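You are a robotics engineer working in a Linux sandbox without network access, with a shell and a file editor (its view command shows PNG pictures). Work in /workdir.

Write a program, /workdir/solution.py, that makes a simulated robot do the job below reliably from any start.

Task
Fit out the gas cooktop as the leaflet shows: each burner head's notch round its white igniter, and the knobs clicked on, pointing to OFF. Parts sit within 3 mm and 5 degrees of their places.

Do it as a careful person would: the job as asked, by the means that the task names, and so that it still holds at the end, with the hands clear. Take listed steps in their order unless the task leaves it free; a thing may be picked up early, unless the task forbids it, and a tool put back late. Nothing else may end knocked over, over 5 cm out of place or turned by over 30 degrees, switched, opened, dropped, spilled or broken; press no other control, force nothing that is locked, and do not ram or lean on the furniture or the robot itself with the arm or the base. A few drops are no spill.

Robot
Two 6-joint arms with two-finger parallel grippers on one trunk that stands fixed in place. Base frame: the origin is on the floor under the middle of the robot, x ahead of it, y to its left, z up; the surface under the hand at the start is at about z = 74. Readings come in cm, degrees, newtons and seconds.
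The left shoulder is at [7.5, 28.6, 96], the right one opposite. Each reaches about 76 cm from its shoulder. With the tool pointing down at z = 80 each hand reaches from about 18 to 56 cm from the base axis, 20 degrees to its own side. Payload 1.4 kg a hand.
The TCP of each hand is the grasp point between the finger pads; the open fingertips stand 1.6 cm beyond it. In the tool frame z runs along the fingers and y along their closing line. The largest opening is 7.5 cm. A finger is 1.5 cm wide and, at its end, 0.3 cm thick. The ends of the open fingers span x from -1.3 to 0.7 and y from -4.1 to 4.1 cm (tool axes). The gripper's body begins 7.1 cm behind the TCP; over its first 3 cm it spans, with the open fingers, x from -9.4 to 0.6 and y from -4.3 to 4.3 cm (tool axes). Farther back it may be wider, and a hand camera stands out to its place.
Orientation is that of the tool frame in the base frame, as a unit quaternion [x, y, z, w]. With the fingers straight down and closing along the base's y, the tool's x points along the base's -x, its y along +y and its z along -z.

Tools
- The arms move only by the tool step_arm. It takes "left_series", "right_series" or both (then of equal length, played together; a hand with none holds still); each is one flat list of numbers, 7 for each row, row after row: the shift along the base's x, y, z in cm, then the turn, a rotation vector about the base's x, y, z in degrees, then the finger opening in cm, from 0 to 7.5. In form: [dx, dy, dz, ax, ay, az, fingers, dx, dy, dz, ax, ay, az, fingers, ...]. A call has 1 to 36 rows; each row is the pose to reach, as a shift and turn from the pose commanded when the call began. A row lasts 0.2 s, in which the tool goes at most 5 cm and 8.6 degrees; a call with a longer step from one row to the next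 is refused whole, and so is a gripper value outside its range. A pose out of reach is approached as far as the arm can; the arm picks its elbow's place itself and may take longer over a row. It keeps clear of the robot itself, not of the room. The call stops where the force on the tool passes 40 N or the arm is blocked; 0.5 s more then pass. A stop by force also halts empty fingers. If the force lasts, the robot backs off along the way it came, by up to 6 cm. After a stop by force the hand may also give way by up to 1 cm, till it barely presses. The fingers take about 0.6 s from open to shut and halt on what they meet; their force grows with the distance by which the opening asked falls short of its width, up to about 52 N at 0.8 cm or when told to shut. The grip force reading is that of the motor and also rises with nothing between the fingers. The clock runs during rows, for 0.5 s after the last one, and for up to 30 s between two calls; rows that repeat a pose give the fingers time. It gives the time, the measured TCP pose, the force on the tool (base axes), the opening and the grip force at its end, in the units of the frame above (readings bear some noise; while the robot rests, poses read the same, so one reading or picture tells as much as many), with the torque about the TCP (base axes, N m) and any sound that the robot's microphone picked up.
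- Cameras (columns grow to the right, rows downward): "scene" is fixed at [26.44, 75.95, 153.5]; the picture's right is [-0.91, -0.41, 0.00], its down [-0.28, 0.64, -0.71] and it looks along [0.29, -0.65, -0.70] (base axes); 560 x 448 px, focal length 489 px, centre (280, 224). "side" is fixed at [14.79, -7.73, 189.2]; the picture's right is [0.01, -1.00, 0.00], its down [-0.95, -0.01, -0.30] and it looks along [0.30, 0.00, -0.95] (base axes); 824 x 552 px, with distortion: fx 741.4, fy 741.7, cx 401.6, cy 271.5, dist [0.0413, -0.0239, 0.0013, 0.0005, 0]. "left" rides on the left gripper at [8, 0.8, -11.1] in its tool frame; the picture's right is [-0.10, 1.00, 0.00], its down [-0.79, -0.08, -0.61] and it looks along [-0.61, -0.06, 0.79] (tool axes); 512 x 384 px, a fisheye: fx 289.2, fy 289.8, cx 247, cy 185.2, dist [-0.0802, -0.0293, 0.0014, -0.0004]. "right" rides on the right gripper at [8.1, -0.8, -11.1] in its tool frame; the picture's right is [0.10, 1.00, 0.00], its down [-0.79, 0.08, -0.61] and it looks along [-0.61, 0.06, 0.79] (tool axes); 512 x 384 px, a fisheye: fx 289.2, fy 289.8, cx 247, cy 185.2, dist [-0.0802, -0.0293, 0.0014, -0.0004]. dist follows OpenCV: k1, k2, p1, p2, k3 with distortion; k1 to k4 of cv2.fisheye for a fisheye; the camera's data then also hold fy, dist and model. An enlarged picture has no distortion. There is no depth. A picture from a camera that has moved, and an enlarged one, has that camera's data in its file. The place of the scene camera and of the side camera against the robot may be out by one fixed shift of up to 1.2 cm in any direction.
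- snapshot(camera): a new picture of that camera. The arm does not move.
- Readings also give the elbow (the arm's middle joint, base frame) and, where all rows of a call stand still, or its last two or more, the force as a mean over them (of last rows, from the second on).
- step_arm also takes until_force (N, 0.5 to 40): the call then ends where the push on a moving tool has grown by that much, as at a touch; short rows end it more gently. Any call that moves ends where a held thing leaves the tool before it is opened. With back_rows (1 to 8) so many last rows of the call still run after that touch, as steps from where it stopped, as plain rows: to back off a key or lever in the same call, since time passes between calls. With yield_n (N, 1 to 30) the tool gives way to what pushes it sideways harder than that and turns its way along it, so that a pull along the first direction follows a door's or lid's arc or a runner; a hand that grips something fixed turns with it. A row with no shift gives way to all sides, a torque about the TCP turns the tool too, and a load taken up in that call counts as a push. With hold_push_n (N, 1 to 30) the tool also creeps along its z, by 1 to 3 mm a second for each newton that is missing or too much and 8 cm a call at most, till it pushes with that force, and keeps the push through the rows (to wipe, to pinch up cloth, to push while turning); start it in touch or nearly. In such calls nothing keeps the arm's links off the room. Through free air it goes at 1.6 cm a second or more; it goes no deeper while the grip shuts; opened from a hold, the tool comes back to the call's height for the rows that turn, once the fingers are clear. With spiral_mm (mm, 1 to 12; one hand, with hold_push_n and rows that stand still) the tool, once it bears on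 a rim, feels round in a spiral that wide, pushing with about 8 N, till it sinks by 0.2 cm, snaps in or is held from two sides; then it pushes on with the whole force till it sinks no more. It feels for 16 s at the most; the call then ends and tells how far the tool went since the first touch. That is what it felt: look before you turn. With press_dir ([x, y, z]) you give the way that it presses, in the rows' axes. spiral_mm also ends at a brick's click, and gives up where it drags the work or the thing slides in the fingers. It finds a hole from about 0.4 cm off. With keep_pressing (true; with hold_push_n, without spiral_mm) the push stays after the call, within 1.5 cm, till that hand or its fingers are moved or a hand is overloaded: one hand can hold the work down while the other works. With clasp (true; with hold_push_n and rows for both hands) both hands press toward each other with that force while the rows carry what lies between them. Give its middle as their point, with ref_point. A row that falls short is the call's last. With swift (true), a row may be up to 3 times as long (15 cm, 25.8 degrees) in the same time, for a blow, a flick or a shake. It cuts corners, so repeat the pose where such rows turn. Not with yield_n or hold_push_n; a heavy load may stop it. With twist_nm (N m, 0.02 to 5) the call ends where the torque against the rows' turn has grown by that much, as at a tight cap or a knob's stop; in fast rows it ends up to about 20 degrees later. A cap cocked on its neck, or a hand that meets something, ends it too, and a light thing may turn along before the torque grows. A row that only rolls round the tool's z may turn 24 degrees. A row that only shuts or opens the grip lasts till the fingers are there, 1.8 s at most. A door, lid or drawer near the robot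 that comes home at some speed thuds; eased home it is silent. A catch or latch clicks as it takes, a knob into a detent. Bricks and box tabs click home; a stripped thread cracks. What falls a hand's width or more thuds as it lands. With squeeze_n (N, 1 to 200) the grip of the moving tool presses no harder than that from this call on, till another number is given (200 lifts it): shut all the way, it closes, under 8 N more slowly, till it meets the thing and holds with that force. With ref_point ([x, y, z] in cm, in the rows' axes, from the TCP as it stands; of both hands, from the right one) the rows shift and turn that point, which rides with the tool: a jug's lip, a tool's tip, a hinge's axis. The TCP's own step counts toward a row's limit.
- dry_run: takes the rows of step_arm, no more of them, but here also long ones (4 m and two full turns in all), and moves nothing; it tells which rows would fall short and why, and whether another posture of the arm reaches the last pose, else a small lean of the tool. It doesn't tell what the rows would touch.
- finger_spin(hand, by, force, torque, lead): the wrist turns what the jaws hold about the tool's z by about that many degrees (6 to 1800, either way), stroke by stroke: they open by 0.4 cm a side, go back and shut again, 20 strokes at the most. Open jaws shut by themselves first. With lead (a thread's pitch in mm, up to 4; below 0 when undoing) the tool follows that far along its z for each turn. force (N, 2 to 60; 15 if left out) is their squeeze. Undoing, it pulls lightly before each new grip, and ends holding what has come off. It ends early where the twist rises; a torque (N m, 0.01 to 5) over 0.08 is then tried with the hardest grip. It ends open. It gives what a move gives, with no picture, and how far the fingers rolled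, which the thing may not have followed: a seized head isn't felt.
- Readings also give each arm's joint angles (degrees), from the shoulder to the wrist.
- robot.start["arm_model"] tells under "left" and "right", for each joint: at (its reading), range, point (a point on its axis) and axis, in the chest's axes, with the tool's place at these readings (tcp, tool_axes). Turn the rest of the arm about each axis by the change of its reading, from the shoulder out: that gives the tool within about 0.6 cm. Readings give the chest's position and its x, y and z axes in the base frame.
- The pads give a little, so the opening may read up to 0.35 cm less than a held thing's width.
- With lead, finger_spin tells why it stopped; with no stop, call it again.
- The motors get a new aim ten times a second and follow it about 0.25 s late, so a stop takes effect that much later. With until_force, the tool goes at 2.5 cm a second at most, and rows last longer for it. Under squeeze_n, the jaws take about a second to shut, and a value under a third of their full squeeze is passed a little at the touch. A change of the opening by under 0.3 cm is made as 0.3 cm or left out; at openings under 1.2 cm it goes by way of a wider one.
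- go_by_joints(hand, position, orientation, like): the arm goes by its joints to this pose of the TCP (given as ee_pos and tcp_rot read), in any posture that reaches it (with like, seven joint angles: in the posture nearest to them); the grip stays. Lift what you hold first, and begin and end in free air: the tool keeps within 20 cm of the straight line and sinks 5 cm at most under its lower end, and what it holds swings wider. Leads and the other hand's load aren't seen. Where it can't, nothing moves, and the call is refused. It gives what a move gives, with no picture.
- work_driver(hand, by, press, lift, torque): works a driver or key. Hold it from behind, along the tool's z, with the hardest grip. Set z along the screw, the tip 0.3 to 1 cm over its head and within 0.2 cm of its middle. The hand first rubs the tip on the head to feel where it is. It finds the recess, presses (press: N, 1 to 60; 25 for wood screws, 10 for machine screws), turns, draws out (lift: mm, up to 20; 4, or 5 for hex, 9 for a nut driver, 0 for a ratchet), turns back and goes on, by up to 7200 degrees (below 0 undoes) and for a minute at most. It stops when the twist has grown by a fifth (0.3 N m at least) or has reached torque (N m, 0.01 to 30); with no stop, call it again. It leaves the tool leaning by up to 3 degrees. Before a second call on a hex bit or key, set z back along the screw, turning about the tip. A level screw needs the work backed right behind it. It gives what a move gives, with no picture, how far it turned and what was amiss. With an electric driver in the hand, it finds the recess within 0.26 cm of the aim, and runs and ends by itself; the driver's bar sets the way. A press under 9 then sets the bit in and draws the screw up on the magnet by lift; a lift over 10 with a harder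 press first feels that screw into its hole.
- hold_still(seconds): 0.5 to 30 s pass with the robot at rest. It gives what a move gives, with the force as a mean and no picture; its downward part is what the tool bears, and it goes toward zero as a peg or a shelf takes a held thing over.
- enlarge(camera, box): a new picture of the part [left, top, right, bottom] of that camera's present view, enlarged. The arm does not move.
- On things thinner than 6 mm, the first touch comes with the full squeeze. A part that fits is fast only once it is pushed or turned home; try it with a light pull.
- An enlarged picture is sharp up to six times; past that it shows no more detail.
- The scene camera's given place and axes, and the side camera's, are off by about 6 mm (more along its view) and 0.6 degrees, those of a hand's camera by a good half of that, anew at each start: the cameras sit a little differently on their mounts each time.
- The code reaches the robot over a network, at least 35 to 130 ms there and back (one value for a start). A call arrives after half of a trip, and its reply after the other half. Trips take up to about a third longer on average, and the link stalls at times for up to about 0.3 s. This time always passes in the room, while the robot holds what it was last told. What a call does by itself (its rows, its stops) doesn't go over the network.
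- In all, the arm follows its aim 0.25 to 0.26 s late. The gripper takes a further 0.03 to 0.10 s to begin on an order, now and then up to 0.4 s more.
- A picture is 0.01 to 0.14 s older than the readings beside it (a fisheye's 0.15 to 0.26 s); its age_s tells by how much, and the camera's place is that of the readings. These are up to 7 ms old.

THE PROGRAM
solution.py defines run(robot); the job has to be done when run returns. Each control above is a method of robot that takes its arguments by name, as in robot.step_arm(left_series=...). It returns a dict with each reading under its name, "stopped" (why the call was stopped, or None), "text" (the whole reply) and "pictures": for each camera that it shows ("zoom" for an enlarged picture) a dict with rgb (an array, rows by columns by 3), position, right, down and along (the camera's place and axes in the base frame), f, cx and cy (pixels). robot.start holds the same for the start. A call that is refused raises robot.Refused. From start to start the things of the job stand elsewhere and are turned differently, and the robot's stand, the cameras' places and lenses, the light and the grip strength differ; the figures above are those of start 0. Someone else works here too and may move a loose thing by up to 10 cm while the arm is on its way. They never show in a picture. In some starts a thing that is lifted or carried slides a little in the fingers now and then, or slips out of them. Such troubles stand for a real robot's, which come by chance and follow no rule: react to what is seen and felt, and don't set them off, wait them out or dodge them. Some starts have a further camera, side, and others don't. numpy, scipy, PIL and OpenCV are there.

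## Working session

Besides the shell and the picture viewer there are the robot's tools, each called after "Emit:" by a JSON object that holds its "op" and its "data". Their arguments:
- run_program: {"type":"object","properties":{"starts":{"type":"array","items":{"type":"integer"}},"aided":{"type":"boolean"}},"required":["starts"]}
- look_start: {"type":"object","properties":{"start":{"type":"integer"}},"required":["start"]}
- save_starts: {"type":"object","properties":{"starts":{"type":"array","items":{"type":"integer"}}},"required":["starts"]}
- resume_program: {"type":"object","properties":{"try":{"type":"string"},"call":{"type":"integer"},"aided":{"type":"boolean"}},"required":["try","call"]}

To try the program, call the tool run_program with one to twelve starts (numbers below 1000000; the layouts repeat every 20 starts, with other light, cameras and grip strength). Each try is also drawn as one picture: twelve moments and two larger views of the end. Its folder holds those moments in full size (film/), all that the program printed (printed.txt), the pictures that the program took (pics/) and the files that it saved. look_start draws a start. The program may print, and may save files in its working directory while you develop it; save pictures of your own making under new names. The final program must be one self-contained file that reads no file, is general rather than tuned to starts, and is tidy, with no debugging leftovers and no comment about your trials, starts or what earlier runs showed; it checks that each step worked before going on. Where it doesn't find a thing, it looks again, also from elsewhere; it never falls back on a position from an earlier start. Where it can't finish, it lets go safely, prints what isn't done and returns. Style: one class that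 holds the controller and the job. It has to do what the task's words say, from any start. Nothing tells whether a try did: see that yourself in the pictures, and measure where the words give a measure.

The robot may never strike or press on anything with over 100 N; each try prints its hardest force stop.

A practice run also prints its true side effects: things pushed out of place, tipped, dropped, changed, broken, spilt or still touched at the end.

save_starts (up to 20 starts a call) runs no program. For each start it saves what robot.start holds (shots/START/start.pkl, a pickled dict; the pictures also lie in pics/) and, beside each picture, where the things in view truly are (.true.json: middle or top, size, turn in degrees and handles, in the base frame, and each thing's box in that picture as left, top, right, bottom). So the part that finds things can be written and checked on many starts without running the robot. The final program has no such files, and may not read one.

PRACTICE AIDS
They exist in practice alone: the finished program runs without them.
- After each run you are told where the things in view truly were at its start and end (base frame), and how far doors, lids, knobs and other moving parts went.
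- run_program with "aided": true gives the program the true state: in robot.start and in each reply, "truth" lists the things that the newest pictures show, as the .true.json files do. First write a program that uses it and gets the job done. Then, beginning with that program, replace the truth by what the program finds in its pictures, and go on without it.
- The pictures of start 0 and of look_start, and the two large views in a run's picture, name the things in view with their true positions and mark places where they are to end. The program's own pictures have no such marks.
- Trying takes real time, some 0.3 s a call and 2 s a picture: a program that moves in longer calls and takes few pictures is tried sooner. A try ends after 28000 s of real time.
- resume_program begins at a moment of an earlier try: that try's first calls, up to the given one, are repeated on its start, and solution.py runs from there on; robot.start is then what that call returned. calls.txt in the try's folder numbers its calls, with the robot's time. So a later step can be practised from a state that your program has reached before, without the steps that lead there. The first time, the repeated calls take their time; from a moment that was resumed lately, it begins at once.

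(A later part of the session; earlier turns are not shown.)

Emit:
{"op": "run_program", "data": {"starts": [626,629,632,634,635,636,637,638,639,622,621,625], "aided": true}}

```text
start 626: the program ran to its end; ended at 547 s after 385 calls; force stops 0; side effects: none; picture: runs/028_start626/film.png
truly, at the start (base frame, cm): large burner head middle [41.5, 24.9, 75.3], turned 124.0 degrees; large flame ring middle [32.8, -2.3, 74.7], turned -71.0 degrees; large burner cap middle [47.8, -27.0, 74.7], turned 152.0 degrees; burner grate middle [63.4, 39.5, 76.9], turned 13.0 degrees; small burner head middle [29.1, 7.0, 75.2], turned 91.0 degrees; small flame ring middle [28.6, -22.4, 74.7], turned 111.0 degrees; small burner cap middle [48.4, -39.4, 74.7], turned 143.0 degrees; burner grate middle [69.5, -41.8, 76.9], turned -35.0 degrees; control knob middle [67.8, 23.7, 75.2], turned -16.0 degrees; control knob middle [52.3, 26.4, 75.2], turned 170.0 degrees
truly, at the end (base frame, cm): large burner head middle [57.6, 8.0, 78.9], turned -90.0 degrees; large flame ring middle [57.6, 8.0, 80.3], turned 8.0 degrees; large burner cap middle [57.7, 8.1, 81.1], turned 132.0 degrees; burner grate middle [57.6, 8.1, 80.5], turned 0.0 degrees; small burner head middle [57.5, -12.0, 78.9], turned -90.0 degrees; small flame ring middle [57.6, -12.0, 80.3], turned 41.0 degrees; small burner cap middle [57.6, -12.1, 81.1], turned -147.0 degrees; burner grate middle [57.6, -12.0, 80.5], turned 0.0 degrees; control knob middle [45.2, -6.5, 78.9], turned -91.0 degrees; control knob middle [45.2, 2.5, 78.9], turned -90.0 degrees

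start 629: the program ran to its end; ended at 606 s after 421 calls; force stops 0; side effects: none; picture: runs/028_start629/film.png
truly, at the start (base frame, cm): large burner head middle [34.7, 0.4, 75.2], turned -126.0 degrees; large flame ring middle [27.9, -11.6, 74.7], turned -60.0 degrees; large burner cap middle [53.1, -38.2, 74.7], turned -111.0 degrees; burner grate middle [70.0, 32.3, 76.9], turned -38.0 degrees; small burner head middle [35.1, 24.2, 75.2], turned -15.0 degrees; small flame ring middle [46.3, -55.4, 74.7], turned -143.0 degrees; small burner cap middle [39.6, -44.1, 74.7], turned -162.0 degrees; burner grate middle [75.0, -49.7, 76.9], turned -155.0 degrees; control knob middle [68.2, -9.7, 75.2], turned -169.0 degrees; control knob middle [32.9, 9.1, 75.2], turned -93.0 degrees
truly, at the end (base frame, cm): large burner head middle [57.6, 3.0, 78.9], turned -91.0 degrees; large flame ring middle [57.6, 3.0, 80.3], turned -2.0 degrees; large burner cap middle [57.7, 3.1, 81.1], turned -62.0 degrees; burner grate middle [57.6, 2.9, 80.5], turned 0.0 degrees; small burner head middle [57.6, -17.0, 78.9], turned -90.0 degrees; small flame ring middle [57.5, -17.0, 80.3], turned -89.0 degrees; small burner cap middle [57.5, -16.9, 81.1], turned -63.0 degrees; burner grate middle [57.5, -17.1, 80.5], turned 180.0 degrees; control knob middle [45.2, -11.5, 78.9], turned -90.0 degrees; control knob middle [45.2, -2.5, 78.9], turned -90.0 degrees

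start 632: the program ran to its end; ended at 745 s after 496 calls; force stops 0; side effects: none; picture: runs/028_start632/film.png
truly, at the start (base frame, cm): large burner head middle [50.3, 39.3, 75.2], turned 83.0 degrees; large flame ring middle [35.1, -8.9, 74.7], turned 57.0 degrees; large burner cap middle [54.5, -38.6, 74.7], turned -139.0 degrees; burner grate middle [73.2, 38.4, 76.9], turned -95.0 degrees; small burner head middle [42.1, 26.5, 75.3], turned -25.0 degrees; small flame ring middle [41.6, -37.6, 74.7], turned -126.0 degrees; small burner cap middle [59.2, -24.5, 74.7], turned 65.0 degrees; burner grate middle [74.2, -34.7, 76.9], turned 96.0 degrees; control knob middle [32.1, -0.7, 75.2], turned 131.0 degrees; control knob middle [59.2, 43.1, 75.2], turned -43.0 degrees
truly, at the end (base frame, cm): large burner head middle [57.6, 13.0, 78.9], turned -90.0 degrees; large flame ring middle [57.6, 13.1, 80.3], turned 117.0 degrees; large burner cap middle [57.6, 13.2, 81.1], turned -60.0 degrees; burner grate middle [57.6, 13.0, 80.5], turned -90.0 degrees; small burner head middle [57.6, -7.0, 78.9], turned -90.0 degrees; small flame ring middle [57.5, -7.0, 80.3], turned -114.0 degrees; small burner cap middle [57.6, -7.0, 81.1], turned 139.0 degrees; burner grate middle [57.5, -6.9, 80.5], turned 90.0 degrees; control knob middle [45.2, -1.5, 78.9], turned -90.0 degrees; control knob middle [45.2, 7.5, 78.9], turned -90.0 degrees
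Trouble: the right arm was stopped: stopped in row 10 (right hand): the held thing left the tool; the commanded pose is now the measured one
Trouble: the small flame ring is not where it was
Trouble: the right arm was stopped: stopped in row 5 (right hand): the held thing left the tool; the commanded pose is now the measured one
Trouble: the right arm was stopped: stopped in row 5 (right hand): the held thing left the tool; the commanded pose is now the measured one

start 634: the program ran to its end; ended at 623 s after 441 calls; force stops 0; side effects: none; picture: runs/028_start634/film.png
truly, at the start (base frame, cm): large burner head middle [45.8, 32.5, 75.3], turned -31.0 degrees; large flame ring middle [45.3, -41.6, 74.7], turned -109.0 degrees; large burner cap middle [50.1, -32.3, 74.7], turned 55.0 degrees; burner grate middle [66.7, 32.0, 76.9], turned 46.0 degrees; small burner head middle [36.5, 10.1, 75.2], turned -131.0 degrees; small flame ring middle [54.6, -45.3, 74.7], turned 86.0 degrees; small burner cap middle [42.8, -51.2, 74.7], turned 35.0 degrees; burner grate middle [76.9, -43.1, 76.9], turned -48.0 degrees; control knob middle [55.5, 16.1, 75.2], turned 108.0 degrees; control knob middle [35.1, 19.0, 75.2], turned 124.0 degrees
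truly, at the end (base frame, cm): large burner head middle [57.5, 3.1, 78.9], turned -90.0 degrees; large flame ring middle [57.6, 3.0, 80.3], turned -129.0 degrees; large burner cap middle [57.6, 3.0, 81.1], turned 34.0 degrees; burner grate middle [57.5, 2.9, 80.5], turned 0.0 degrees; small burner head middle [57.5, -17.0, 78.9], turned -90.0 degrees; small flame ring middle [57.5, -16.9, 80.3], turned 116.0 degrees; small burner cap middle [57.5, -16.9, 81.1], turned 125.0 degrees; burner grate middle [57.5, -17.1, 80.5], turned 0.0 degrees; control knob middle [45.2, -11.5, 78.9], turned -90.0 degrees; control knob middle [45.2, -2.5, 78.9], turned -90.0 degrees
Trouble: the left arm was stopped: stopped in row 4 (left hand): the held thing left the tool; the commanded pose is now the measured one
Trouble: the large flame ring is not where it was

start 635: the program ran to its end; ended at 692 s after 463 calls; force stops 0; side effects: none; picture: runs/028_start635/film.png
truly, at the start (base frame, cm): large burner head middle [38.7, -6.9, 75.2], turned -162.0 degrees; large flame ring middle [33.4, -33.3, 74.7], turned 47.0 degrees; large burner cap middle [35.9, -16.3, 74.7], turned 115.0 degrees; burner grate middle [77.3, 26.4, 76.9], turned 95.0 degrees; small burner head middle [35.5, 6.1, 75.2], turned -135.0 degrees; small flame ring middle [40.0, -47.6, 74.7], turned 61.0 degrees; small burner cap middle [58.3, -37.6, 74.7], turned 80.0 degrees; burner grate middle [74.8, -45.6, 76.9], turned -53.0 degrees; control knob middle [58.8, 22.5, 75.2], turned -104.0 degrees; control knob middle [46.2, 19.2, 75.2], turned -5.0 degrees
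truly, at the end (base frame, cm): large burner head middle [62.6, 3.0, 78.9], turned -90.0 degrees; large flame ring middle [62.6, 3.0, 80.3], turned 17.0 degrees; large burner cap middle [62.6, 3.0, 81.1], turned 146.0 degrees; burner grate middle [62.6, 2.9, 80.5], turned 90.0 degrees; small burner head middle [62.5, -17.0, 78.9], turned -90.0 degrees; small flame ring middle [62.5, -17.0, 80.3], turned 52.0 degrees; small burner cap middle [62.6, -17.0, 81.1], turned -129.0 degrees; burner grate middle [62.5, -17.0, 80.5], turned 0.0 degrees; control knob middle [50.2, -11.5, 78.9], turned -91.0 degrees; control knob middle [50.2, -2.5, 78.9], turned -91.0 degrees
Trouble: the right arm was stopped: stopped in row 5 (right hand): the held thing left the tool; the commanded pose is now the measured one
Trouble: the right arm was stopped: stopped in row 8 (right hand): the held thing left the tool; the commanded pose is now the measured one
Trouble: the right arm was stopped: stopped in row 6 (right hand): the held thing left the tool; the commanded pose is now the measured one

start 636: the program ran to its end; ended at 622 s after 434 calls; force stops 0; side effects: none; picture: runs/028_start636/film.png
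truly, at the start (base frame, cm): large burner head middle [32.6, 7.4, 75.2], turned -32.0 degrees; large flame ring middle [53.4, -43.5, 74.7], turned 66.0 degrees; large burner cap middle [34.6, -29.7, 74.7], turned 56.0 degrees; burner grate middle [71.7, 31.1, 76.9], turned 150.0 degrees; small burner head middle [53.4, 21.7, 75.2], turned -33.0 degrees; small flame ring middle [44.7, -39.1, 74.7], turned 158.0 degrees; small burner cap middle [61.4, -53.8, 74.7], turned 174.0 degrees; burner grate middle [73.3, -41.4, 76.9], turned -178.0 degrees; control knob middle [34.9, 18.1, 75.2], turned 14.0 degrees; control knob middle [45.3, 39.3, 75.2], turned -85.0 degrees
truly, at the end (base frame, cm): large burner head middle [57.5, 3.0, 78.9], turned -90.0 degrees; large flame ring middle [57.5, 2.9, 80.3], turned 146.0 degrees; large burner cap middle [57.4, 2.9, 81.1], turned 155.0 degrees; burner grate middle [57.5, 3.0, 80.5], turned -180.0 degrees; small burner head middle [57.5, -17.0, 78.9], turned -90.0 degrees; small flame ring middle [57.5, -17.0, 80.3], turned -113.0 degrees; small burner cap middle [57.6, -16.9, 81.1], turned -119.0 degrees; burner grate middle [57.6, -16.9, 80.5], turned 180.0 degrees; control knob middle [45.2, -11.5, 78.9], turned -90.0 degrees; control knob middle [45.2, -2.5, 78.9], turned -90.0 degrees
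Trouble: the right arm was stopped: stopped in row 5 (right hand): the held thing left the tool; the commanded pose is now the measured one
Trouble: the right arm was stopped: stopped in row 4 (right hand): the held thing left the tool; the commanded pose is now the measured one

start 637: the program ran to its end; ended at 595 s after 430 calls; force stops 0; side effects: none; picture: runs/028_start637/film.png
truly, at the start (base frame, cm): large burner head middle [49.8, 37.0, 75.3], turned -100.0 degrees; large flame ring middle [36.9, 3.1, 74.7], turned -169.0 degrees; large burner cap middle [65.7, -36.9, 74.7], turned -3.0 degrees; burner grate middle [65.4, 41.0, 76.9], turned 16.0 degrees; small burner head middle [46.7, 52.4, 75.2], turned -26.0 degrees; small flame ring middle [53.1, -35.1, 74.7], turned 5.0 degrees; small burner cap middle [32.4, -22.2, 74.7], turned 115.0 degrees; burner grate middle [61.6, -21.9, 76.9], turned -102.0 degrees; control knob middle [31.4, 10.3, 75.2], turned -132.0 degrees; control knob middle [30.9, 32.0, 75.2], turned -171.0 degrees
truly, at the end (base frame, cm): large burner head middle [57.5, 18.0, 78.9], turned -90.0 degrees; large flame ring middle [57.5, 18.0, 80.3], turned 171.0 degrees; large burner cap middle [57.5, 18.0, 81.1], turned 146.0 degrees; burner grate middle [57.6, 18.0, 80.5], turned 0.0 degrees; small burner head middle [57.6, -2.0, 78.9], turned -90.0 degrees; small flame ring middle [57.7, -1.9, 80.3], turned 75.0 degrees; small burner cap middle [57.7, -1.9, 81.1], turned -165.0 degrees; burner grate middle [57.6, -1.9, 80.5], turned -90.0 degrees; control knob middle [45.2, 3.5, 78.9], turned -89.0 degrees; control knob middle [45.2, 12.5, 78.9], turned -90.0 degrees
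Trouble: the large burner cap is not where it was

start 638: the program ran to its end; ended at 626 s after 449 calls; force stops 0; side effects: none; picture: runs/028_start638/film.png
truly, at the start (base frame, cm): large burner head middle [30.6, 25.9, 75.2], turned 165.0 degrees; large flame ring middle [45.3, -20.7, 74.7], turned 75.0 degrees; large burner cap middle [45.2, -39.7, 74.7], turned 39.0 degrees; burner grate middle [68.7, 42.7, 76.9], turned -94.0 degrees; small burner head middle [50.0, 35.2, 75.2], turned 180.0 degrees; small flame ring middle [38.0, -2.9, 74.7], turned 71.0 degrees; small burner cap middle [36.6, -13.6, 74.7], turned 162.0 degrees; burner grate middle [79.2, -30.9, 76.9], turned -179.0 degrees; control knob middle [31.8, 9.0, 75.2], turned -87.0 degrees; control knob middle [40.5, 44.1, 75.2], turned 116.0 degrees
truly, at the end (base frame, cm): large burner head middle [57.5, 13.0, 78.9], turned -90.0 degrees; large flame ring middle [57.5, 13.0, 80.3], turned 44.0 degrees; large burner cap middle [57.5, 13.1, 81.1], turned 138.0 degrees; burner grate middle [57.6, 13.1, 80.5], turned -90.0 degrees; small burner head middle [57.6, -7.0, 78.9], turned -90.0 degrees; small flame ring middle [57.6, -6.9, 80.3], turned 100.0 degrees; small burner cap middle [57.6, -6.9, 81.1], turned -149.0 degrees; burner grate middle [57.5, -7.0, 80.5], turned 180.0 degrees; control knob middle [45.2, -1.5, 78.9], turned -90.0 degrees; control knob middle [45.2, 7.5, 78.9], turned -90.0 degrees
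Trouble: the left arm was stopped: stopped in row 5 (left hand): the held thing left the tool; the commanded pose is now the measured one
Trouble: the right arm was stopped: stopped in row 6 (right hand): the held thing left the tool; the commanded pose is now the measured one

start 639: the program ran to its end; ended at 616 s after 440 calls; force stops 0; side effects: none; picture: runs/028_start639/film.png
truly, at the start (base frame, cm): large burner head middle [33.8, -4.1, 75.2], turned 73.0 degrees; large flame ring middle [46.2, -41.0, 74.7], turned -136.0 degrees; large burner cap middle [29.9, -28.4, 74.7], turned 23.0 degrees; burner grate middle [66.3, 24.6, 76.9], turned 0.0 degrees; small burner head middle [42.7, 26.4, 75.3], turned -46.0 degrees; small flame ring middle [37.2, -16.3, 74.7], turned 118.0 degrees; small burner cap middle [58.0, -36.2, 74.7], turned 47.0 degrees; burner grate middle [62.8, -52.7, 76.9], turned 20.0 degrees; control knob middle [51.2, 39.5, 75.2], turned 5.0 degrees; control knob middle [30.8, 16.4, 75.2], turned -14.0 degrees
truly, at the end (base frame, cm): large burner head middle [57.6, 3.0, 78.9], turned -90.0 degrees; large flame ring middle [57.6, 3.0, 80.3], turned -137.0 degrees; large burner cap middle [57.7, 3.0, 81.1], turned -19.0 degrees; burner grate middle [57.5, 3.1, 80.5], turned 0.0 degrees; small burner head middle [57.5, -17.0, 78.9], turned -90.0 degrees; small flame ring middle [57.5, -16.9, 80.3], turned 167.0 degrees; small burner cap middle [57.6, -16.9, 81.1], turned 66.0 degrees; burner grate middle [57.6, -17.0, 80.5], turned 0.0 degrees; control knob middle [45.2, -2.5, 78.9], turned -89.0 degrees; control knob middle [45.2, -11.5, 78.9], turned -89.0 degrees

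start 622: the program ran to its end; ended at 626 s after 450 calls; force stops 0; side effects: none; picture: runs/028_start622/film.png
truly, at the start (base frame, cm): large burner head middle [35.1, 22.7, 75.2], turned 69.0 degrees; large flame ring middle [34.1, 5.8, 74.7], turned -45.0 degrees; large burner cap middle [30.6, -35.0, 74.7], turned 9.0 degrees; burner grate middle [65.0, 34.7, 76.9], turned 96.0 degrees; small burner head middle [32.0, 41.1, 75.2], turned 80.0 degrees; small flame ring middle [63.1, -28.6, 74.7], turned 81.0 degrees; small burner cap middle [30.4, -15.7, 74.7], turned -138.0 degrees; burner grate middle [77.9, -31.9, 76.9], turned -6.0 degrees; control knob middle [68.9, 18.7, 75.2], turned -155.0 degrees; control knob middle [34.8, 30.6, 75.2], turned -88.0 degrees
truly, at the end (base frame, cm): large burner head middle [57.5, 13.0, 78.9], turned -90.0 degrees; large flame ring middle [57.5, 13.1, 80.3], turned 35.0 degrees; large burner cap middle [57.6, 13.2, 81.1], turned 0.0 degrees; burner grate middle [57.5, 13.0, 80.5], turned 90.0 degrees; small burner head middle [57.5, -7.0, 78.9], turned -90.0 degrees; small flame ring middle [57.5, -7.0, 80.3], turned 99.0 degrees; small burner cap middle [57.6, -7.0, 81.1], turned 143.0 degrees; burner grate middle [57.6, -7.1, 80.5], turned 0.0 degrees; control knob middle [45.2, -1.5, 78.9], turned -90.0 degrees; control knob middle [45.2, 7.5, 78.9], turned -89.0 degrees

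start 621: the program ran to its end; ended at 909 s after 602 calls; force stops 0; side effects: none; picture: runs/028_start621/film.png
truly, at the start (base frame, cm): large burner head middle [57.0, 24.6, 75.2], turned 143.0 degrees; large flame ring middle [45.3, -26.8, 74.7], turned -179.0 degrees; large burner cap middle [55.9, -32.2, 74.7], turned 29.0 degrees; burner grate middle [80.2, 31.7, 76.9], turned -170.0 degrees; small burner head middle [47.2, 38.5, 75.2], turned 143.0 degrees; small flame ring middle [61.5, -48.2, 74.7], turned -6.0 degrees; small burner cap middle [39.0, -0.7, 74.7], turned 149.0 degrees; burner grate middle [78.5, -42.2, 76.9], turned -99.0 degrees; control knob middle [55.5, 37.0, 75.2], turned 124.0 degrees; control knob middle [66.3, 37.9, 75.2], turned 176.0 degrees
truly, at the end (base frame, cm): large burner head middle [62.6, 8.0, 78.9], turned -89.0 degrees; large flame ring middle [62.6, 8.0, 80.3], turned -168.0 degrees; large burner cap middle [62.7, 8.0, 81.1], turned 46.0 degrees; burner grate middle [62.6, 7.9, 80.5], turned -180.0 degrees; small burner head middle [62.5, -12.0, 78.9], turned -90.0 degrees; small flame ring middle [62.6, -12.0, 80.3], turned 35.0 degrees; small burner cap middle [62.6, -12.0, 81.1], turned 90.0 degrees; burner grate middle [62.6, -11.9, 80.5], turned -90.0 degrees; control knob middle [50.2, 2.5, 78.9], turned -90.0 degrees; control knob middle [50.2, -6.5, 78.9], turned -90.0 degrees
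Trouble: the left arm was stopped: stopped in row 13 (left hand): the held thing left the tool; the commanded pose is now the measured one
Trouble: the right arm was stopped: stopped in row 7 (right hand): the held thing left the tool; the commanded pose is now the measured one
Trouble: the right arm was stopped: stopped in row 16 (right hand): the held thing left the tool; the commanded pose is now the measured one

start 625: the program ran to its end; ended at 765 s after 522 calls; force stops 0; side effects: none; picture: runs/028_start625/film.png
truly, at the start (base frame, cm): large burner head middle [53.4, 35.0, 75.3], turned 54.0 degrees; large flame ring middle [52.2, -41.3, 74.7], turned -83.0 degrees; large burner cap middle [43.8, -36.2, 74.7], turned -99.0 degrees; burner grate middle [75.9, 40.6, 76.9], turned 129.0 degrees; small burner head middle [34.0, 19.8, 75.2], turned -18.0 degrees; small flame ring middle [68.4, -23.0, 74.7], turned -173.0 degrees; small burner cap middle [42.4, -11.0, 74.7], turned 30.0 degrees; burner grate middle [76.7, -36.4, 76.9], turned 15.0 degrees; control knob middle [69.4, 26.1, 75.2], turned -93.0 degrees; control knob middle [40.6, 23.5, 75.2], turned -11.0 degrees
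truly, at the end (base frame, cm): large burner head middle [62.6, 13.0, 78.9], turned -90.0 degrees; large flame ring middle [62.6, 13.0, 80.3], turned -32.0 degrees; large burner cap middle [62.5, 12.9, 81.1], turned 41.0 degrees; burner grate middle [62.6, 12.9, 80.5], turned 90.0 degrees; small burner head middle [62.5, -7.0, 78.9], turned -90.0 degrees; small flame ring middle [62.6, -7.1, 80.3], turned -163.0 degrees; small burner cap middle [62.6, -7.0, 81.1], turned 70.0 degrees; burner grate middle [62.6, -7.0, 80.5], turned 0.0 degrees; control knob middle [50.2, -1.5, 78.9], turned -89.0 degrees; control knob middle [50.2, 7.5, 78.9], turned -90.0 degrees
Trouble: the large flame ring is not where it was
```

```bash
cd /workdir && cat build.sh && awk 'length>100 {print FILENAME": "FNR": "length}' src/*.py && wc -l src/*.py
```

```text
#!/bin/bash
# build.sh            -> clean solution.py ; build.sh dev [extra.py] -> with harness
cd /workdir
cat src/*.py > solution.py
if [ "$1" = dev ]; then cat dev/tail.py >> solution.py; [ -n "$2" ] && cat "$2" >> solution.py; fi
python3 -m py_compile solution.py && wc -l solution.py
src/g_job.py: 75: 101
src/g_job.py: 381: 101
src/g_job.py: 742: 101
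src/g_job.py: 807: 101
    15 src/a_head.py
    80 src/b_geom.py
   156 src/c_shape.py
   372 src/d_vision.py
   132 src/e_models.py
   270 src/f_kin.py
  1129 src/g_job.py
  2154 total
```

```bash
cd /workdir && sed -n 1,420p src/g_job.py
```

```text
# ---------------------------------------------------------------------------------------------
# The robot and its job
# ---------------------------------------------------------------------------------------------

# Doubts: the errors to expect along (cm) and about (degrees) a shape's axes.
ROUGH = np.array([1.0, 1.0, 1.0, 3.0, 3.0, 3.0])
FINE = np.array([0.3, 0.3, 0.3, 1.5, 1.5, 1.5])
CLOSE = np.array([0.25, 0.25, 0.25, 0.3, 0.3, 0.3])
IN_GRIP = np.array([0.25, 0.25, 0.25, 5.0, 5.0, 3.0])
FALLEN = np.array([1.2, 1.2, 1.2, 8.0, 8.0, 8.0])
ON_TABLE = np.array([0.4, 0.4, 0.1, 1.0, 1.0, 2.0])

TILES = [(x, y, TABLE) for x in (29, 52, 75) for y in range(-55, 56, 22)]
FREE_SPOTS = [(x, y, TABLE) for x in range(28, 57, 4) for y in range(-42, 43, 6)]
TABLE_BLOCK = np.array([(0, 0, 200, 200, 0, TABLE, 0)], float)
TRAVEL_ROOM = 2.5           # kept free under a hand that moves without looking
FAR_OFF = 6.0               # an arm that stays this far from a pose has met a joint's limit
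SEEN, TRUSTED = 4.0, 8.0    # evidence for how a notch or pointer is turned


class CooktopJob:
    """Drives the two arms, one at a time, and fits out the cooktop.

    Steps raise RuntimeError when they find that they did not work; `fill` then recovers and
    plans afresh from what the cameras show.
    """

    def __init__(self, robot):
        self.robot = robot
        self.reading = robot.start
        self.lenses = robot.start["pictures"]
        self.room_cameras = [name for name in ("side", "scene") if name in self.lenses]
        self.mounts = {hand: inverse(self.read_pose(hand)) @ camera_frame(self.lenses[hand])
                       for hand in SIDES}
        self.camera_fixes = {name: np.eye(4) for name in self.lenses}
        self.registered = set()
        self.arm_error = {hand: np.eye(4) for hand in SIDES}
        self.known_errors = {hand: [] for hand in SIDES}
        self.opening = {hand: WIDEST for hand in SIDES}
        self.parked = set()
        self.held = None
        self.sounds = []

        self.cooktop, self.leaflet, self.strip = map(self.new_thing, (COOKTOP, LEAFLET, STRIP))
        self.seats = []
        for kinds, height, depth in ((HEADS, 0.07, 1.0), (RINGS, 2.07, 0.5), (CAPS, 2.77, 0.6),
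                                     (dict.fromkeys(BURNERS, GRATE), 0.0, 0.36)):
            for size, (y, _) in BURNERS.items():
                below = self.seats[-2] if len(self.seats) >= 2 else None
                self.add_seat(kinds[size], f"the {size} burner", (0, y, height), depth, below)
        for size, (x, y) in zip(BURNERS, STEMS):
            self.add_seat(KNOB, f"the {size} burner's stem", (x, y, 0.1), 1.3, None)
        self.parts = [self.new_thing(seat.kind) for seat in self.seats]

    @staticmethod
    def new_thing(kind):
        """What is known of a thing.

        trust: the evidence for how it is turned.
        lost: it is no longer where its pose says.
        fallen: it may lie any way up, in one of its `postures`.
        mirages: places where it was seen from afar but was not.
        """
        return SimpleNamespace(kind=kind, pose=None, trust=0.0, seat=None, lost=False, fallen=False,
                               postures=[], mirages=[], set_downs=0, failed_grasps=[])

    @staticmethod
    def lose_sight_of(part):
        part.lost = True
        part.mirages.append(middle_of(part.kind.shape, part.pose))

    def add_seat(self, kind, place, position, depth, below):
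        """A part engages with its seat over the last `depth` cm, once the seat `below` is filled."""
        self.seats.append(SimpleNamespace(kind=kind, place=place, offset=pose(position),
                                          depth=depth, below=below, dead_ends=0))

    # ----- Moving ---------------------------------------------------------------------------

    def read_pose(self, hand):
        rotation = Rotation.from_quat(self.reading[hand + "_tcp_rot"]).as_matrix()
        return pose(self.reading[hand + "_ee_pos"], rotation)

    def tool(self, hand):
        """Where the tool truly is: its reading, corrected by what the camera last measured."""
        read, error = self.read_pose(hand), self.arm_error[hand]
        return pose(read[:3, 3] + error[:3, 3], error[:3, :3] @ read[:3, :3])

    @staticmethod
    def as_read(frames, error):
        """What an arm with this error reads when its tool is truly in the given poses."""
        result = np.array(frames)
        result[..., :3, 3] -= error[:3, 3]
        result[..., :3, :3] = error[:3, :3].T @ result[..., :3, :3]
        return result

    def error_near(self, hand, frame):
        known = self.known_errors[hand] or [(frame, np.eye(4))]
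        return min(known, key=lambda entry: pose_distance(entry[0], frame))[1]

    def correct_arm(self, hand, seen, actual):
        """Take note that the hand's camera saw at `seen` what actually is at `actual`."""
        tool, read = actual @ inverse(seen) @ self.tool(hand), self.read_pose(hand)
        error = pose(tool[:3, 3] - read[:3, 3], tool[:3, :3] @ read[:3, :3].T)
        others = [entry for entry in self.known_errors[hand] if pose_distance(entry[0], tool) > 10]
        self.arm_error[hand], self.known_errors[hand] = error, others + [(tool, error)]

    def play(self, hand, frames, **options):
        """Run through poses, given as the arm reads them, and come to rest on the last.

        An arm that is nearly stretched takes longer to settle; one that falls short stays put.
        """
        self.parked.discard(hand)
        origin = self.read_pose(hand)
        for first in range(0, len(frames), 24):
            batch = frames[first:first + 24]
            pause = batch[-1:] * (1 if joint_room(hand, batch[-1]) > 12 else 4)
            rows = [[*(frame[:3, 3] - origin[:3, 3]), *turn_of(frame[:3, :3] @ origin[:3, :3].T),
                     self.opening[hand]] for frame in batch + pause]
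            self.reading = self.robot.step_arm(**{hand + "_series": np.ravel(rows).tolist()},
                                               **options)
            self.sounds.append(str(self.reading.get("heard")))
            if self.reading["stopped"]:
                raise RuntimeError(f"the {hand} arm was stopped: {self.reading['stopped']}")
            origin = batch[-1]
            if pose_distance(self.read_pose(hand), origin) > FAR_OFF:
                return

    def roam(self, hand, frames):
        """As `play`, for moves in free air, where a pose may be given up to spare the elbow."""
        frames = [self.read_pose(hand), *(within_reach(hand, frame) for frame in frames)]
        self.play(hand, [row for start, end in zip(frames, frames[1:])
                         for row in line_between(start, end, 4.5, 8)])

    def way_to(self, hand, goal):
        return line_between(self.read_pose(hand), self.as_read(goal, self.arm_error[hand]))

    def go(self, hand, goal, **options):
        self.play(hand, self.way_to(hand, goal), **options)

    def nudge(self, hand, shift, **options):
        self.go(hand, shifted(self.tool(hand), shift), **options)

    def come_down(self, hand, goal):
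        """Come down on a nearby pose after a small detour that is the same each time.

        The joints' friction and play then repeat, so that small corrections take full effect.
        """
        target = self.as_read(goal, self.arm_error[hand])
        inward, above = inward_at(hand, target), shifted(target, 1.2 * UP)
        aside = pose(above[:3, 3] + 0.7 * inward + 0.7 * np.cross(UP, inward),
                     turn(-2 * UP) @ above[:3, :3])
        self.play(hand, [*line_between(self.read_pose(hand), aside), aside, above, above,
                         blend(above, target, 0.6), target])

    def set_opening(self, hand, opening):
        if opening != self.opening[hand]:
            self.opening[hand] = opening
            self.play(hand, [self.read_pose(hand)])

    def obstacles(self, leave_out=()):
        things = [self.cooktop, self.leaflet, self.strip, *self.parts]
        blocks = [blocks_of(thing) for thing in things
                  if thing.pose is not None and all(thing is not other for other in leave_out)]
        return np.vstack([CHASSIS, *blocks, TABLE_BLOCK])

    def route(self, hand, goal, error):
        """The lowest short way to above a pose: a level swing, drawn in or out at its ends.

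        Gives the poses of the swing and the height above the goal at which the tool is still clear.
        """
        start, blocks = self.tool(hand), self.obstacles([self.held])
        body = np.vstack([finger_points(self.reading[hand + "_gripper_width"]), bulk_points()])
        if self.held:
            load = apply(inverse(self.held.grasp), outline_points(self.held.kind))
            body = np.vstack([body, load])
        best = None
        for pulls in itertools.product((0, 9, 18, -9), repeat=2):
            stops = [start, *(shifted(end, pull * inward_at(hand, end))
                              for end, pull in zip((start, goal), pulls) if pull), goal]
            frames = np.array([start] + [frame for a, b in zip(stops, stops[1:])
                                         for frame in arc_between(hand, a, b)])
            beside, above = gaps(spread_over(frames, body), blocks)
            lift = np.where(beside < 2.0, TRAVEL_ROOM - above, -np.inf).max((1, 2))
            floor = frames[:, 2, 3] + lift
            frames[:, 2, 3] = np.maximum(frames[:, 2, 3], floor.max())
            room = joint_room(hand, self.as_read(frames[1:], error))
            strain = 3 * max(0, 2 - room.min()) + 0.4 * np.clip(6 - room, 0, 4).sum()
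            cost = floor.max() + 0.3 * len(frames) + strain
            if best is None or cost < best[0]:
                best = cost, list(frames), max(lift[-1], 0)
        return best[1:]

    def follow(self, hand, frames, error):
        """Rise to the start of a route and follow it, taking on the error expected at its end."""
        for _ in range(3):
            if frames[0][2, 3] > self.tool(hand)[2, 3] + 0.5:
                self.roam(hand, self.way_to(hand, frames[0]))
        errors = self.arm_error[hand], error
        self.roam(hand, [blend(*(self.as_read(frame, each) for each in errors), share)
                         for frame, share in zip(frames, np.linspace(0, 1, len(frames)))][1:])
        self.arm_error[hand] = error

    def travel(self, hand, goal):
        """Go to a pose, or to as low above it as is safe without looking."""
        error = self.error_near(hand, goal)
        for _ in range(4):
            frames, hover = self.route(hand, goal, error)
            self.follow(hand, frames, error)
            if pose_distance(self.tool(hand), frames[-1]) < FAR_OFF:
                above = shifted(goal, UP * hover)
                for _ in range(2):
                    if pose_distance(self.tool(hand), above) > 0.9:
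                        self.roam(hand, self.way_to(hand, above))
                if pose_distance(self.tool(hand), above) < 2.5:
                    return
                break
        raise RuntimeError(f"the {hand} arm does not get there")

    def park(self, *hands):
        for hand in hands:
            if hand not in self.parked:
                self.travel(hand, tool_pose((-4, 60 * SIDES[hand], 94), 108 * SIDES[hand], 0))
                self.parked.add(hand)

    def take_turn(self, hand):
        """Make room for one arm to work."""
        self.park("left" if hand == "right" else "right")

    # ----- Looking --------------------------------------------------------------------------

    def camera_correction(self, camera):
        """The motion that takes a camera's reported frame to its true one."""
        if camera in SIDES:
            return self.tool(camera) @ self.camera_fixes[camera] @ inverse(self.read_pose(camera))
        return self.camera_fixes[camera]

    def camera_pose(self, camera):
        reported = (self.read_pose(camera) @ self.mounts[camera] if camera in SIDES
                    else camera_frame(self.lenses[camera]))
        return self.camera_correction(camera) @ reported

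    def pixels_of(self, camera, points):
        return lens_pixels(self.lenses[camera], apply(inverse(self.camera_pose(camera)), points))

    def in_view(self, camera, point):
        pixel = self.pixels_of(camera, [point])[0]
        return bool(np.all((pixel > 0) & (pixel < self.lenses[camera]["rgb"].shape[1::-1])))

    def photograph(self, camera, points=None, subject=None):
        """An enlarged view of some points, or else of all that lies round a hand's fingers.

        Whatever may hide the subject is noted in the view.
        """
        lens = self.lenses[camera]
        size = np.array(lens["rgb"].shape[1::-1])
        if points is None:
            middle, half = np.array([lens["cx"], lens["cy"] - 30]), np.array([150, 150])
        else:
            pixels = np.clip(self.pixels_of(camera, points), 0, size)
            middle = (pixels.min(0) + pixels.max(0)) / 2
            half = np.ptp(pixels, axis=0) / 2
            half = np.minimum(np.maximum(half.max() if camera in SIDES else half, size / 12),
                              size.min() / 2 if camera in SIDES else size / 2)
        middle = np.clip(middle, half, size - half)
        box = np.r_[middle - half, middle + half].tolist()
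        picture = self.robot.enlarge(camera=camera, box=box)["pictures"]["zoom"]
        frame = self.camera_correction(camera) @ camera_frame(picture)
        return make_view(picture, frame, self.screens(camera, subject))

    def screens(self, camera, subject):
        """The shapes that may come between a camera and its subject."""
        screens = []
        if camera in SIDES:
            gripper = gripper_shape(self.reading[camera + "_gripper_width"])[1]
            screens.append((gripper, self.tool(camera)))
        if self.cooktop.pose is not None and subject is not self.cooktop:
            screens.append((COOKTOP_BODY, self.cooktop.pose))
        for part in self.parts:
            if part is self.held and part is not subject:
                screens.append((part.kind.shape, self.held_pose()))
            elif part is not subject and part.pose is not None and self.over_cooktop(part.pose):
                screens.append((part.kind.shape, part.pose))
        return screens

    def mark_known(self, view, sought):
        """Note in a view which of its edges belong to things whose places are beyond doubt."""
        things = [thing for thing in (self.strip, *self.parts) if thing.pose is not None
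                  and not thing.lost and all(thing is not other for other in sought)]
        cooktop = SimpleNamespace(kind=COOKTOP_OUTLINE, pose=self.cooktop.pose)
        view.known = known_edges(view, [cooktop, *things], self.leaflet)

    def over_cooktop(self, frame):
        return gaps(frame[:3, 3], blocks_of(self.cooktop)[:1])[0].min() == 0

    def held_pose(self):
        return self.tool(self.held.hand) @ inverse(self.held.grasp)

    def calibrate_camera(self, hand):
        """Measure where a hand's camera sits by its view of the fingers against the table."""
        for heading in (0, 25, -25):
            self.travel(hand, tool_pose((26, 36 * SIDES[hand], 91), heading * SIDES[hand], 0))
            fingers = gripper_shape(self.reading[hand + "_gripper_width"])[0]
            tool = self.tool(hand)
            view = self.photograph(hand, apply(tool, box_corners((-1, -5, -1.5), (1, 5, 3))))
            view.screens = []
            fit = find(view, fingers, tool, [0.4, 0.4, 0.4, 0.3, 0.3, 0.3])
            if fit.score > 0.55:
                self.camera_fixes[hand] = inverse(fit.pose) @ tool
                return

    def register(self, camera):
        """Find the cooktop from afar, and correct the camera's place by it."""
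        centre = (58, 0, TABLE + PLATE)
        shape = COOKTOP_OUTLINE.shape
        guess = self.cooktop.pose
        if guess is None:
            plan = plan_view(self.photograph(camera, square(centre, 40)), centre, 42, 7)
            leads = scan(plan, shape, [level_pose(centre, yaw) for yaw in range(-24, 25, 4)], 22, 1)
            if not leads:
                return False
            guess = max(leads, key=lambda lead: lead[0])[1]
        view = self.photograph(camera, around(shape, guess, 4), self.cooktop)
        doubt = [1.8, 1.8, 1.8, *([3, 3, 3] if camera in SIDES else [0.7, 0.7, 1.5])]
        fit = find(view, shape, guess, doubt, 120 if camera in SIDES else 40)
        if fit.score < 0.45:
            return False
        if self.cooktop.pose is None:
            self.cooktop.pose = level_pose((*fit.pose[:2, 3], TABLE + PLATE), yaw_of(fit.pose))
        if camera in SIDES:
            self.correct_arm(camera, fit.pose, self.cooktop.pose)
        else:
            self.camera_fixes[camera] = (self.cooktop.pose @ inverse(fit.pose)
                                         @ self.camera_fixes[camera])
        self.registered.add(camera)
        return True

    def take_bearings(self, camera):
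        """Register a camera and, if need be, let it seek the leaflet. Tells if both worked."""
        if not self.register(camera):
            return False
        if self.leaflet.pose is None:
            guess = self.cooktop.pose @ pose((13, 0, -PLATE))
            view = self.photograph(camera, around(LEAFLET.shape, guess, 5))
            fit = find(view, LEAFLET.shape, guess, [2.5, 2, 0.1, 0.3, 0.5, 5], 80)
            if fit.score > 0.45 and fit.count > 100:
                self.leaflet.pose = fit.pose
        return self.leaflet.pose is not None

    @staticmethod
    def fit_part(view, kind, guess, doubt, tries, trust=0.0):
        """Fit a part. A notch or pointer is sought all round, and weighed against earlier looks."""
        doubt = doubt * [1, 1, 1, 1, 1, 1 if kind.yaws else 0.001]
        fit = find(view, kind.shape, guess, doubt, tries)
        fit.trust = trust if kind.yaws == [0] else np.inf
        if kind.yaws == [0] and fit.score > 0.3:
            frame, evidence = best_yaw(view, kind.shape, fit.pose)
            change = yaw_of(inverse(guess) @ frame)
            agrees = abs(change) < 15
            if evidence > (SEEN if agrees else np.clip(trust, SEEN, TRUSTED)):
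                prior = guess @ level_pose((0, 0, 0), change)
                fit = refine(view, kind.shape, frame, prior, doubt, (2.5, 1.5, 1.0))
                fit.trust = max(evidence, trust * agrees)
        return fit

    def grounded(self, view, kind, frame, fallen):
        """Slide a fitted pose along the line of sight till the thing rests on table or plate."""
        middle = middle_of(kind.shape, frame)
        if kind.reversible and lean_of(frame) > 90:
            frame = turned_over(kind.shape, frame)
        if lean_of(frame) < 6 or not fallen:
            frame = level_pose(middle, yaw_of(frame)) @ pose(-kind.shape.middle)
        foot = height_span(kind.shape, frame)[0]
        ground = TABLE + PLATE * (fallen and self.over_cooktop(frame))
        if fallen and foot > ground + 1 and self.over_cooktop(frame):
            return frame
        return shifted(frame, along_sight(view, middle, middle[2] + ground - foot) - middle)

    def examine(self, camera, thing, guess, trust=0.0):
        """Look closely for a thing standing near a pose. Gives the fit, unless poor or a rival's."""
        kind = thing.kind
        view = self.photograph(camera, around(kind.shape, guess, 1.5), thing)
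        doubt = ON_TABLE * ([1, 1, 6, 2, 2, 1] if camera in SIDES else 1)
        fit = self.fit_part(view, kind, guess, doubt, 8, trust)
        if fit.score < CLEAR:
            return None
        for rival in (other for other in ROUND_KINDS if kind.is_round and other is not kind):
            start = along_sight(view, middle_of(kind.shape, fit.pose),
                                fit.pose[2, 3] + rival.shape.middle[2]) - rival.shape.middle
            if merit(self.fit_part(view, rival, pose(start), doubt, 3)) > merit(fit):
                return None
        fit.pose = self.grounded(view, kind, fit.pose, False)
        return None if self.is_taken(thing, fit.pose) else fit

    def examine_fallen(self, camera, part, guesses):
        """Look closely for a part in several poses at one place. Gives the fits, best first."""
        kind, shape = part.kind, part.kind.shape
        view = self.photograph(camera, around(shape, guesses[0], 3), part)
        self.mark_known(view, [part])

        def try_out(guess):
            fit = self.fit_part(view, kind, guess, FALLEN, 25)
            fit.likeness = likeness(view, shape, fit.pose) - 0.03 * (lean_of(fit.pose) > 6)
            fit.likeness -= 0.25 * any(norm(middle_of(shape, fit.pose) - mirage) < 2.5
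                                      for mirage in part.mirages)
            fit.pose = self.grounded(view, kind, fit.pose, True)
            return fit

        fits = []
        for guess in guesses:
            middle = middle_of(shape, guess)
            raised = shifted(guess, along_sight(view, middle, middle[2] + PLATE + 0.5) - middle)
            if self.over_cooktop(raised):
                fits.append(try_out(raised))
            if self.hidden_by_plate(view.frame, apply(guess, shape.points)) < 0.75 or not fits:
                fits.append(try_out(guess))
        if kind.is_round:
            fits.append(try_out(turned_over(shape, max(fits, key=lambda fit: fit.likeness).pose)))
        kept = []
```

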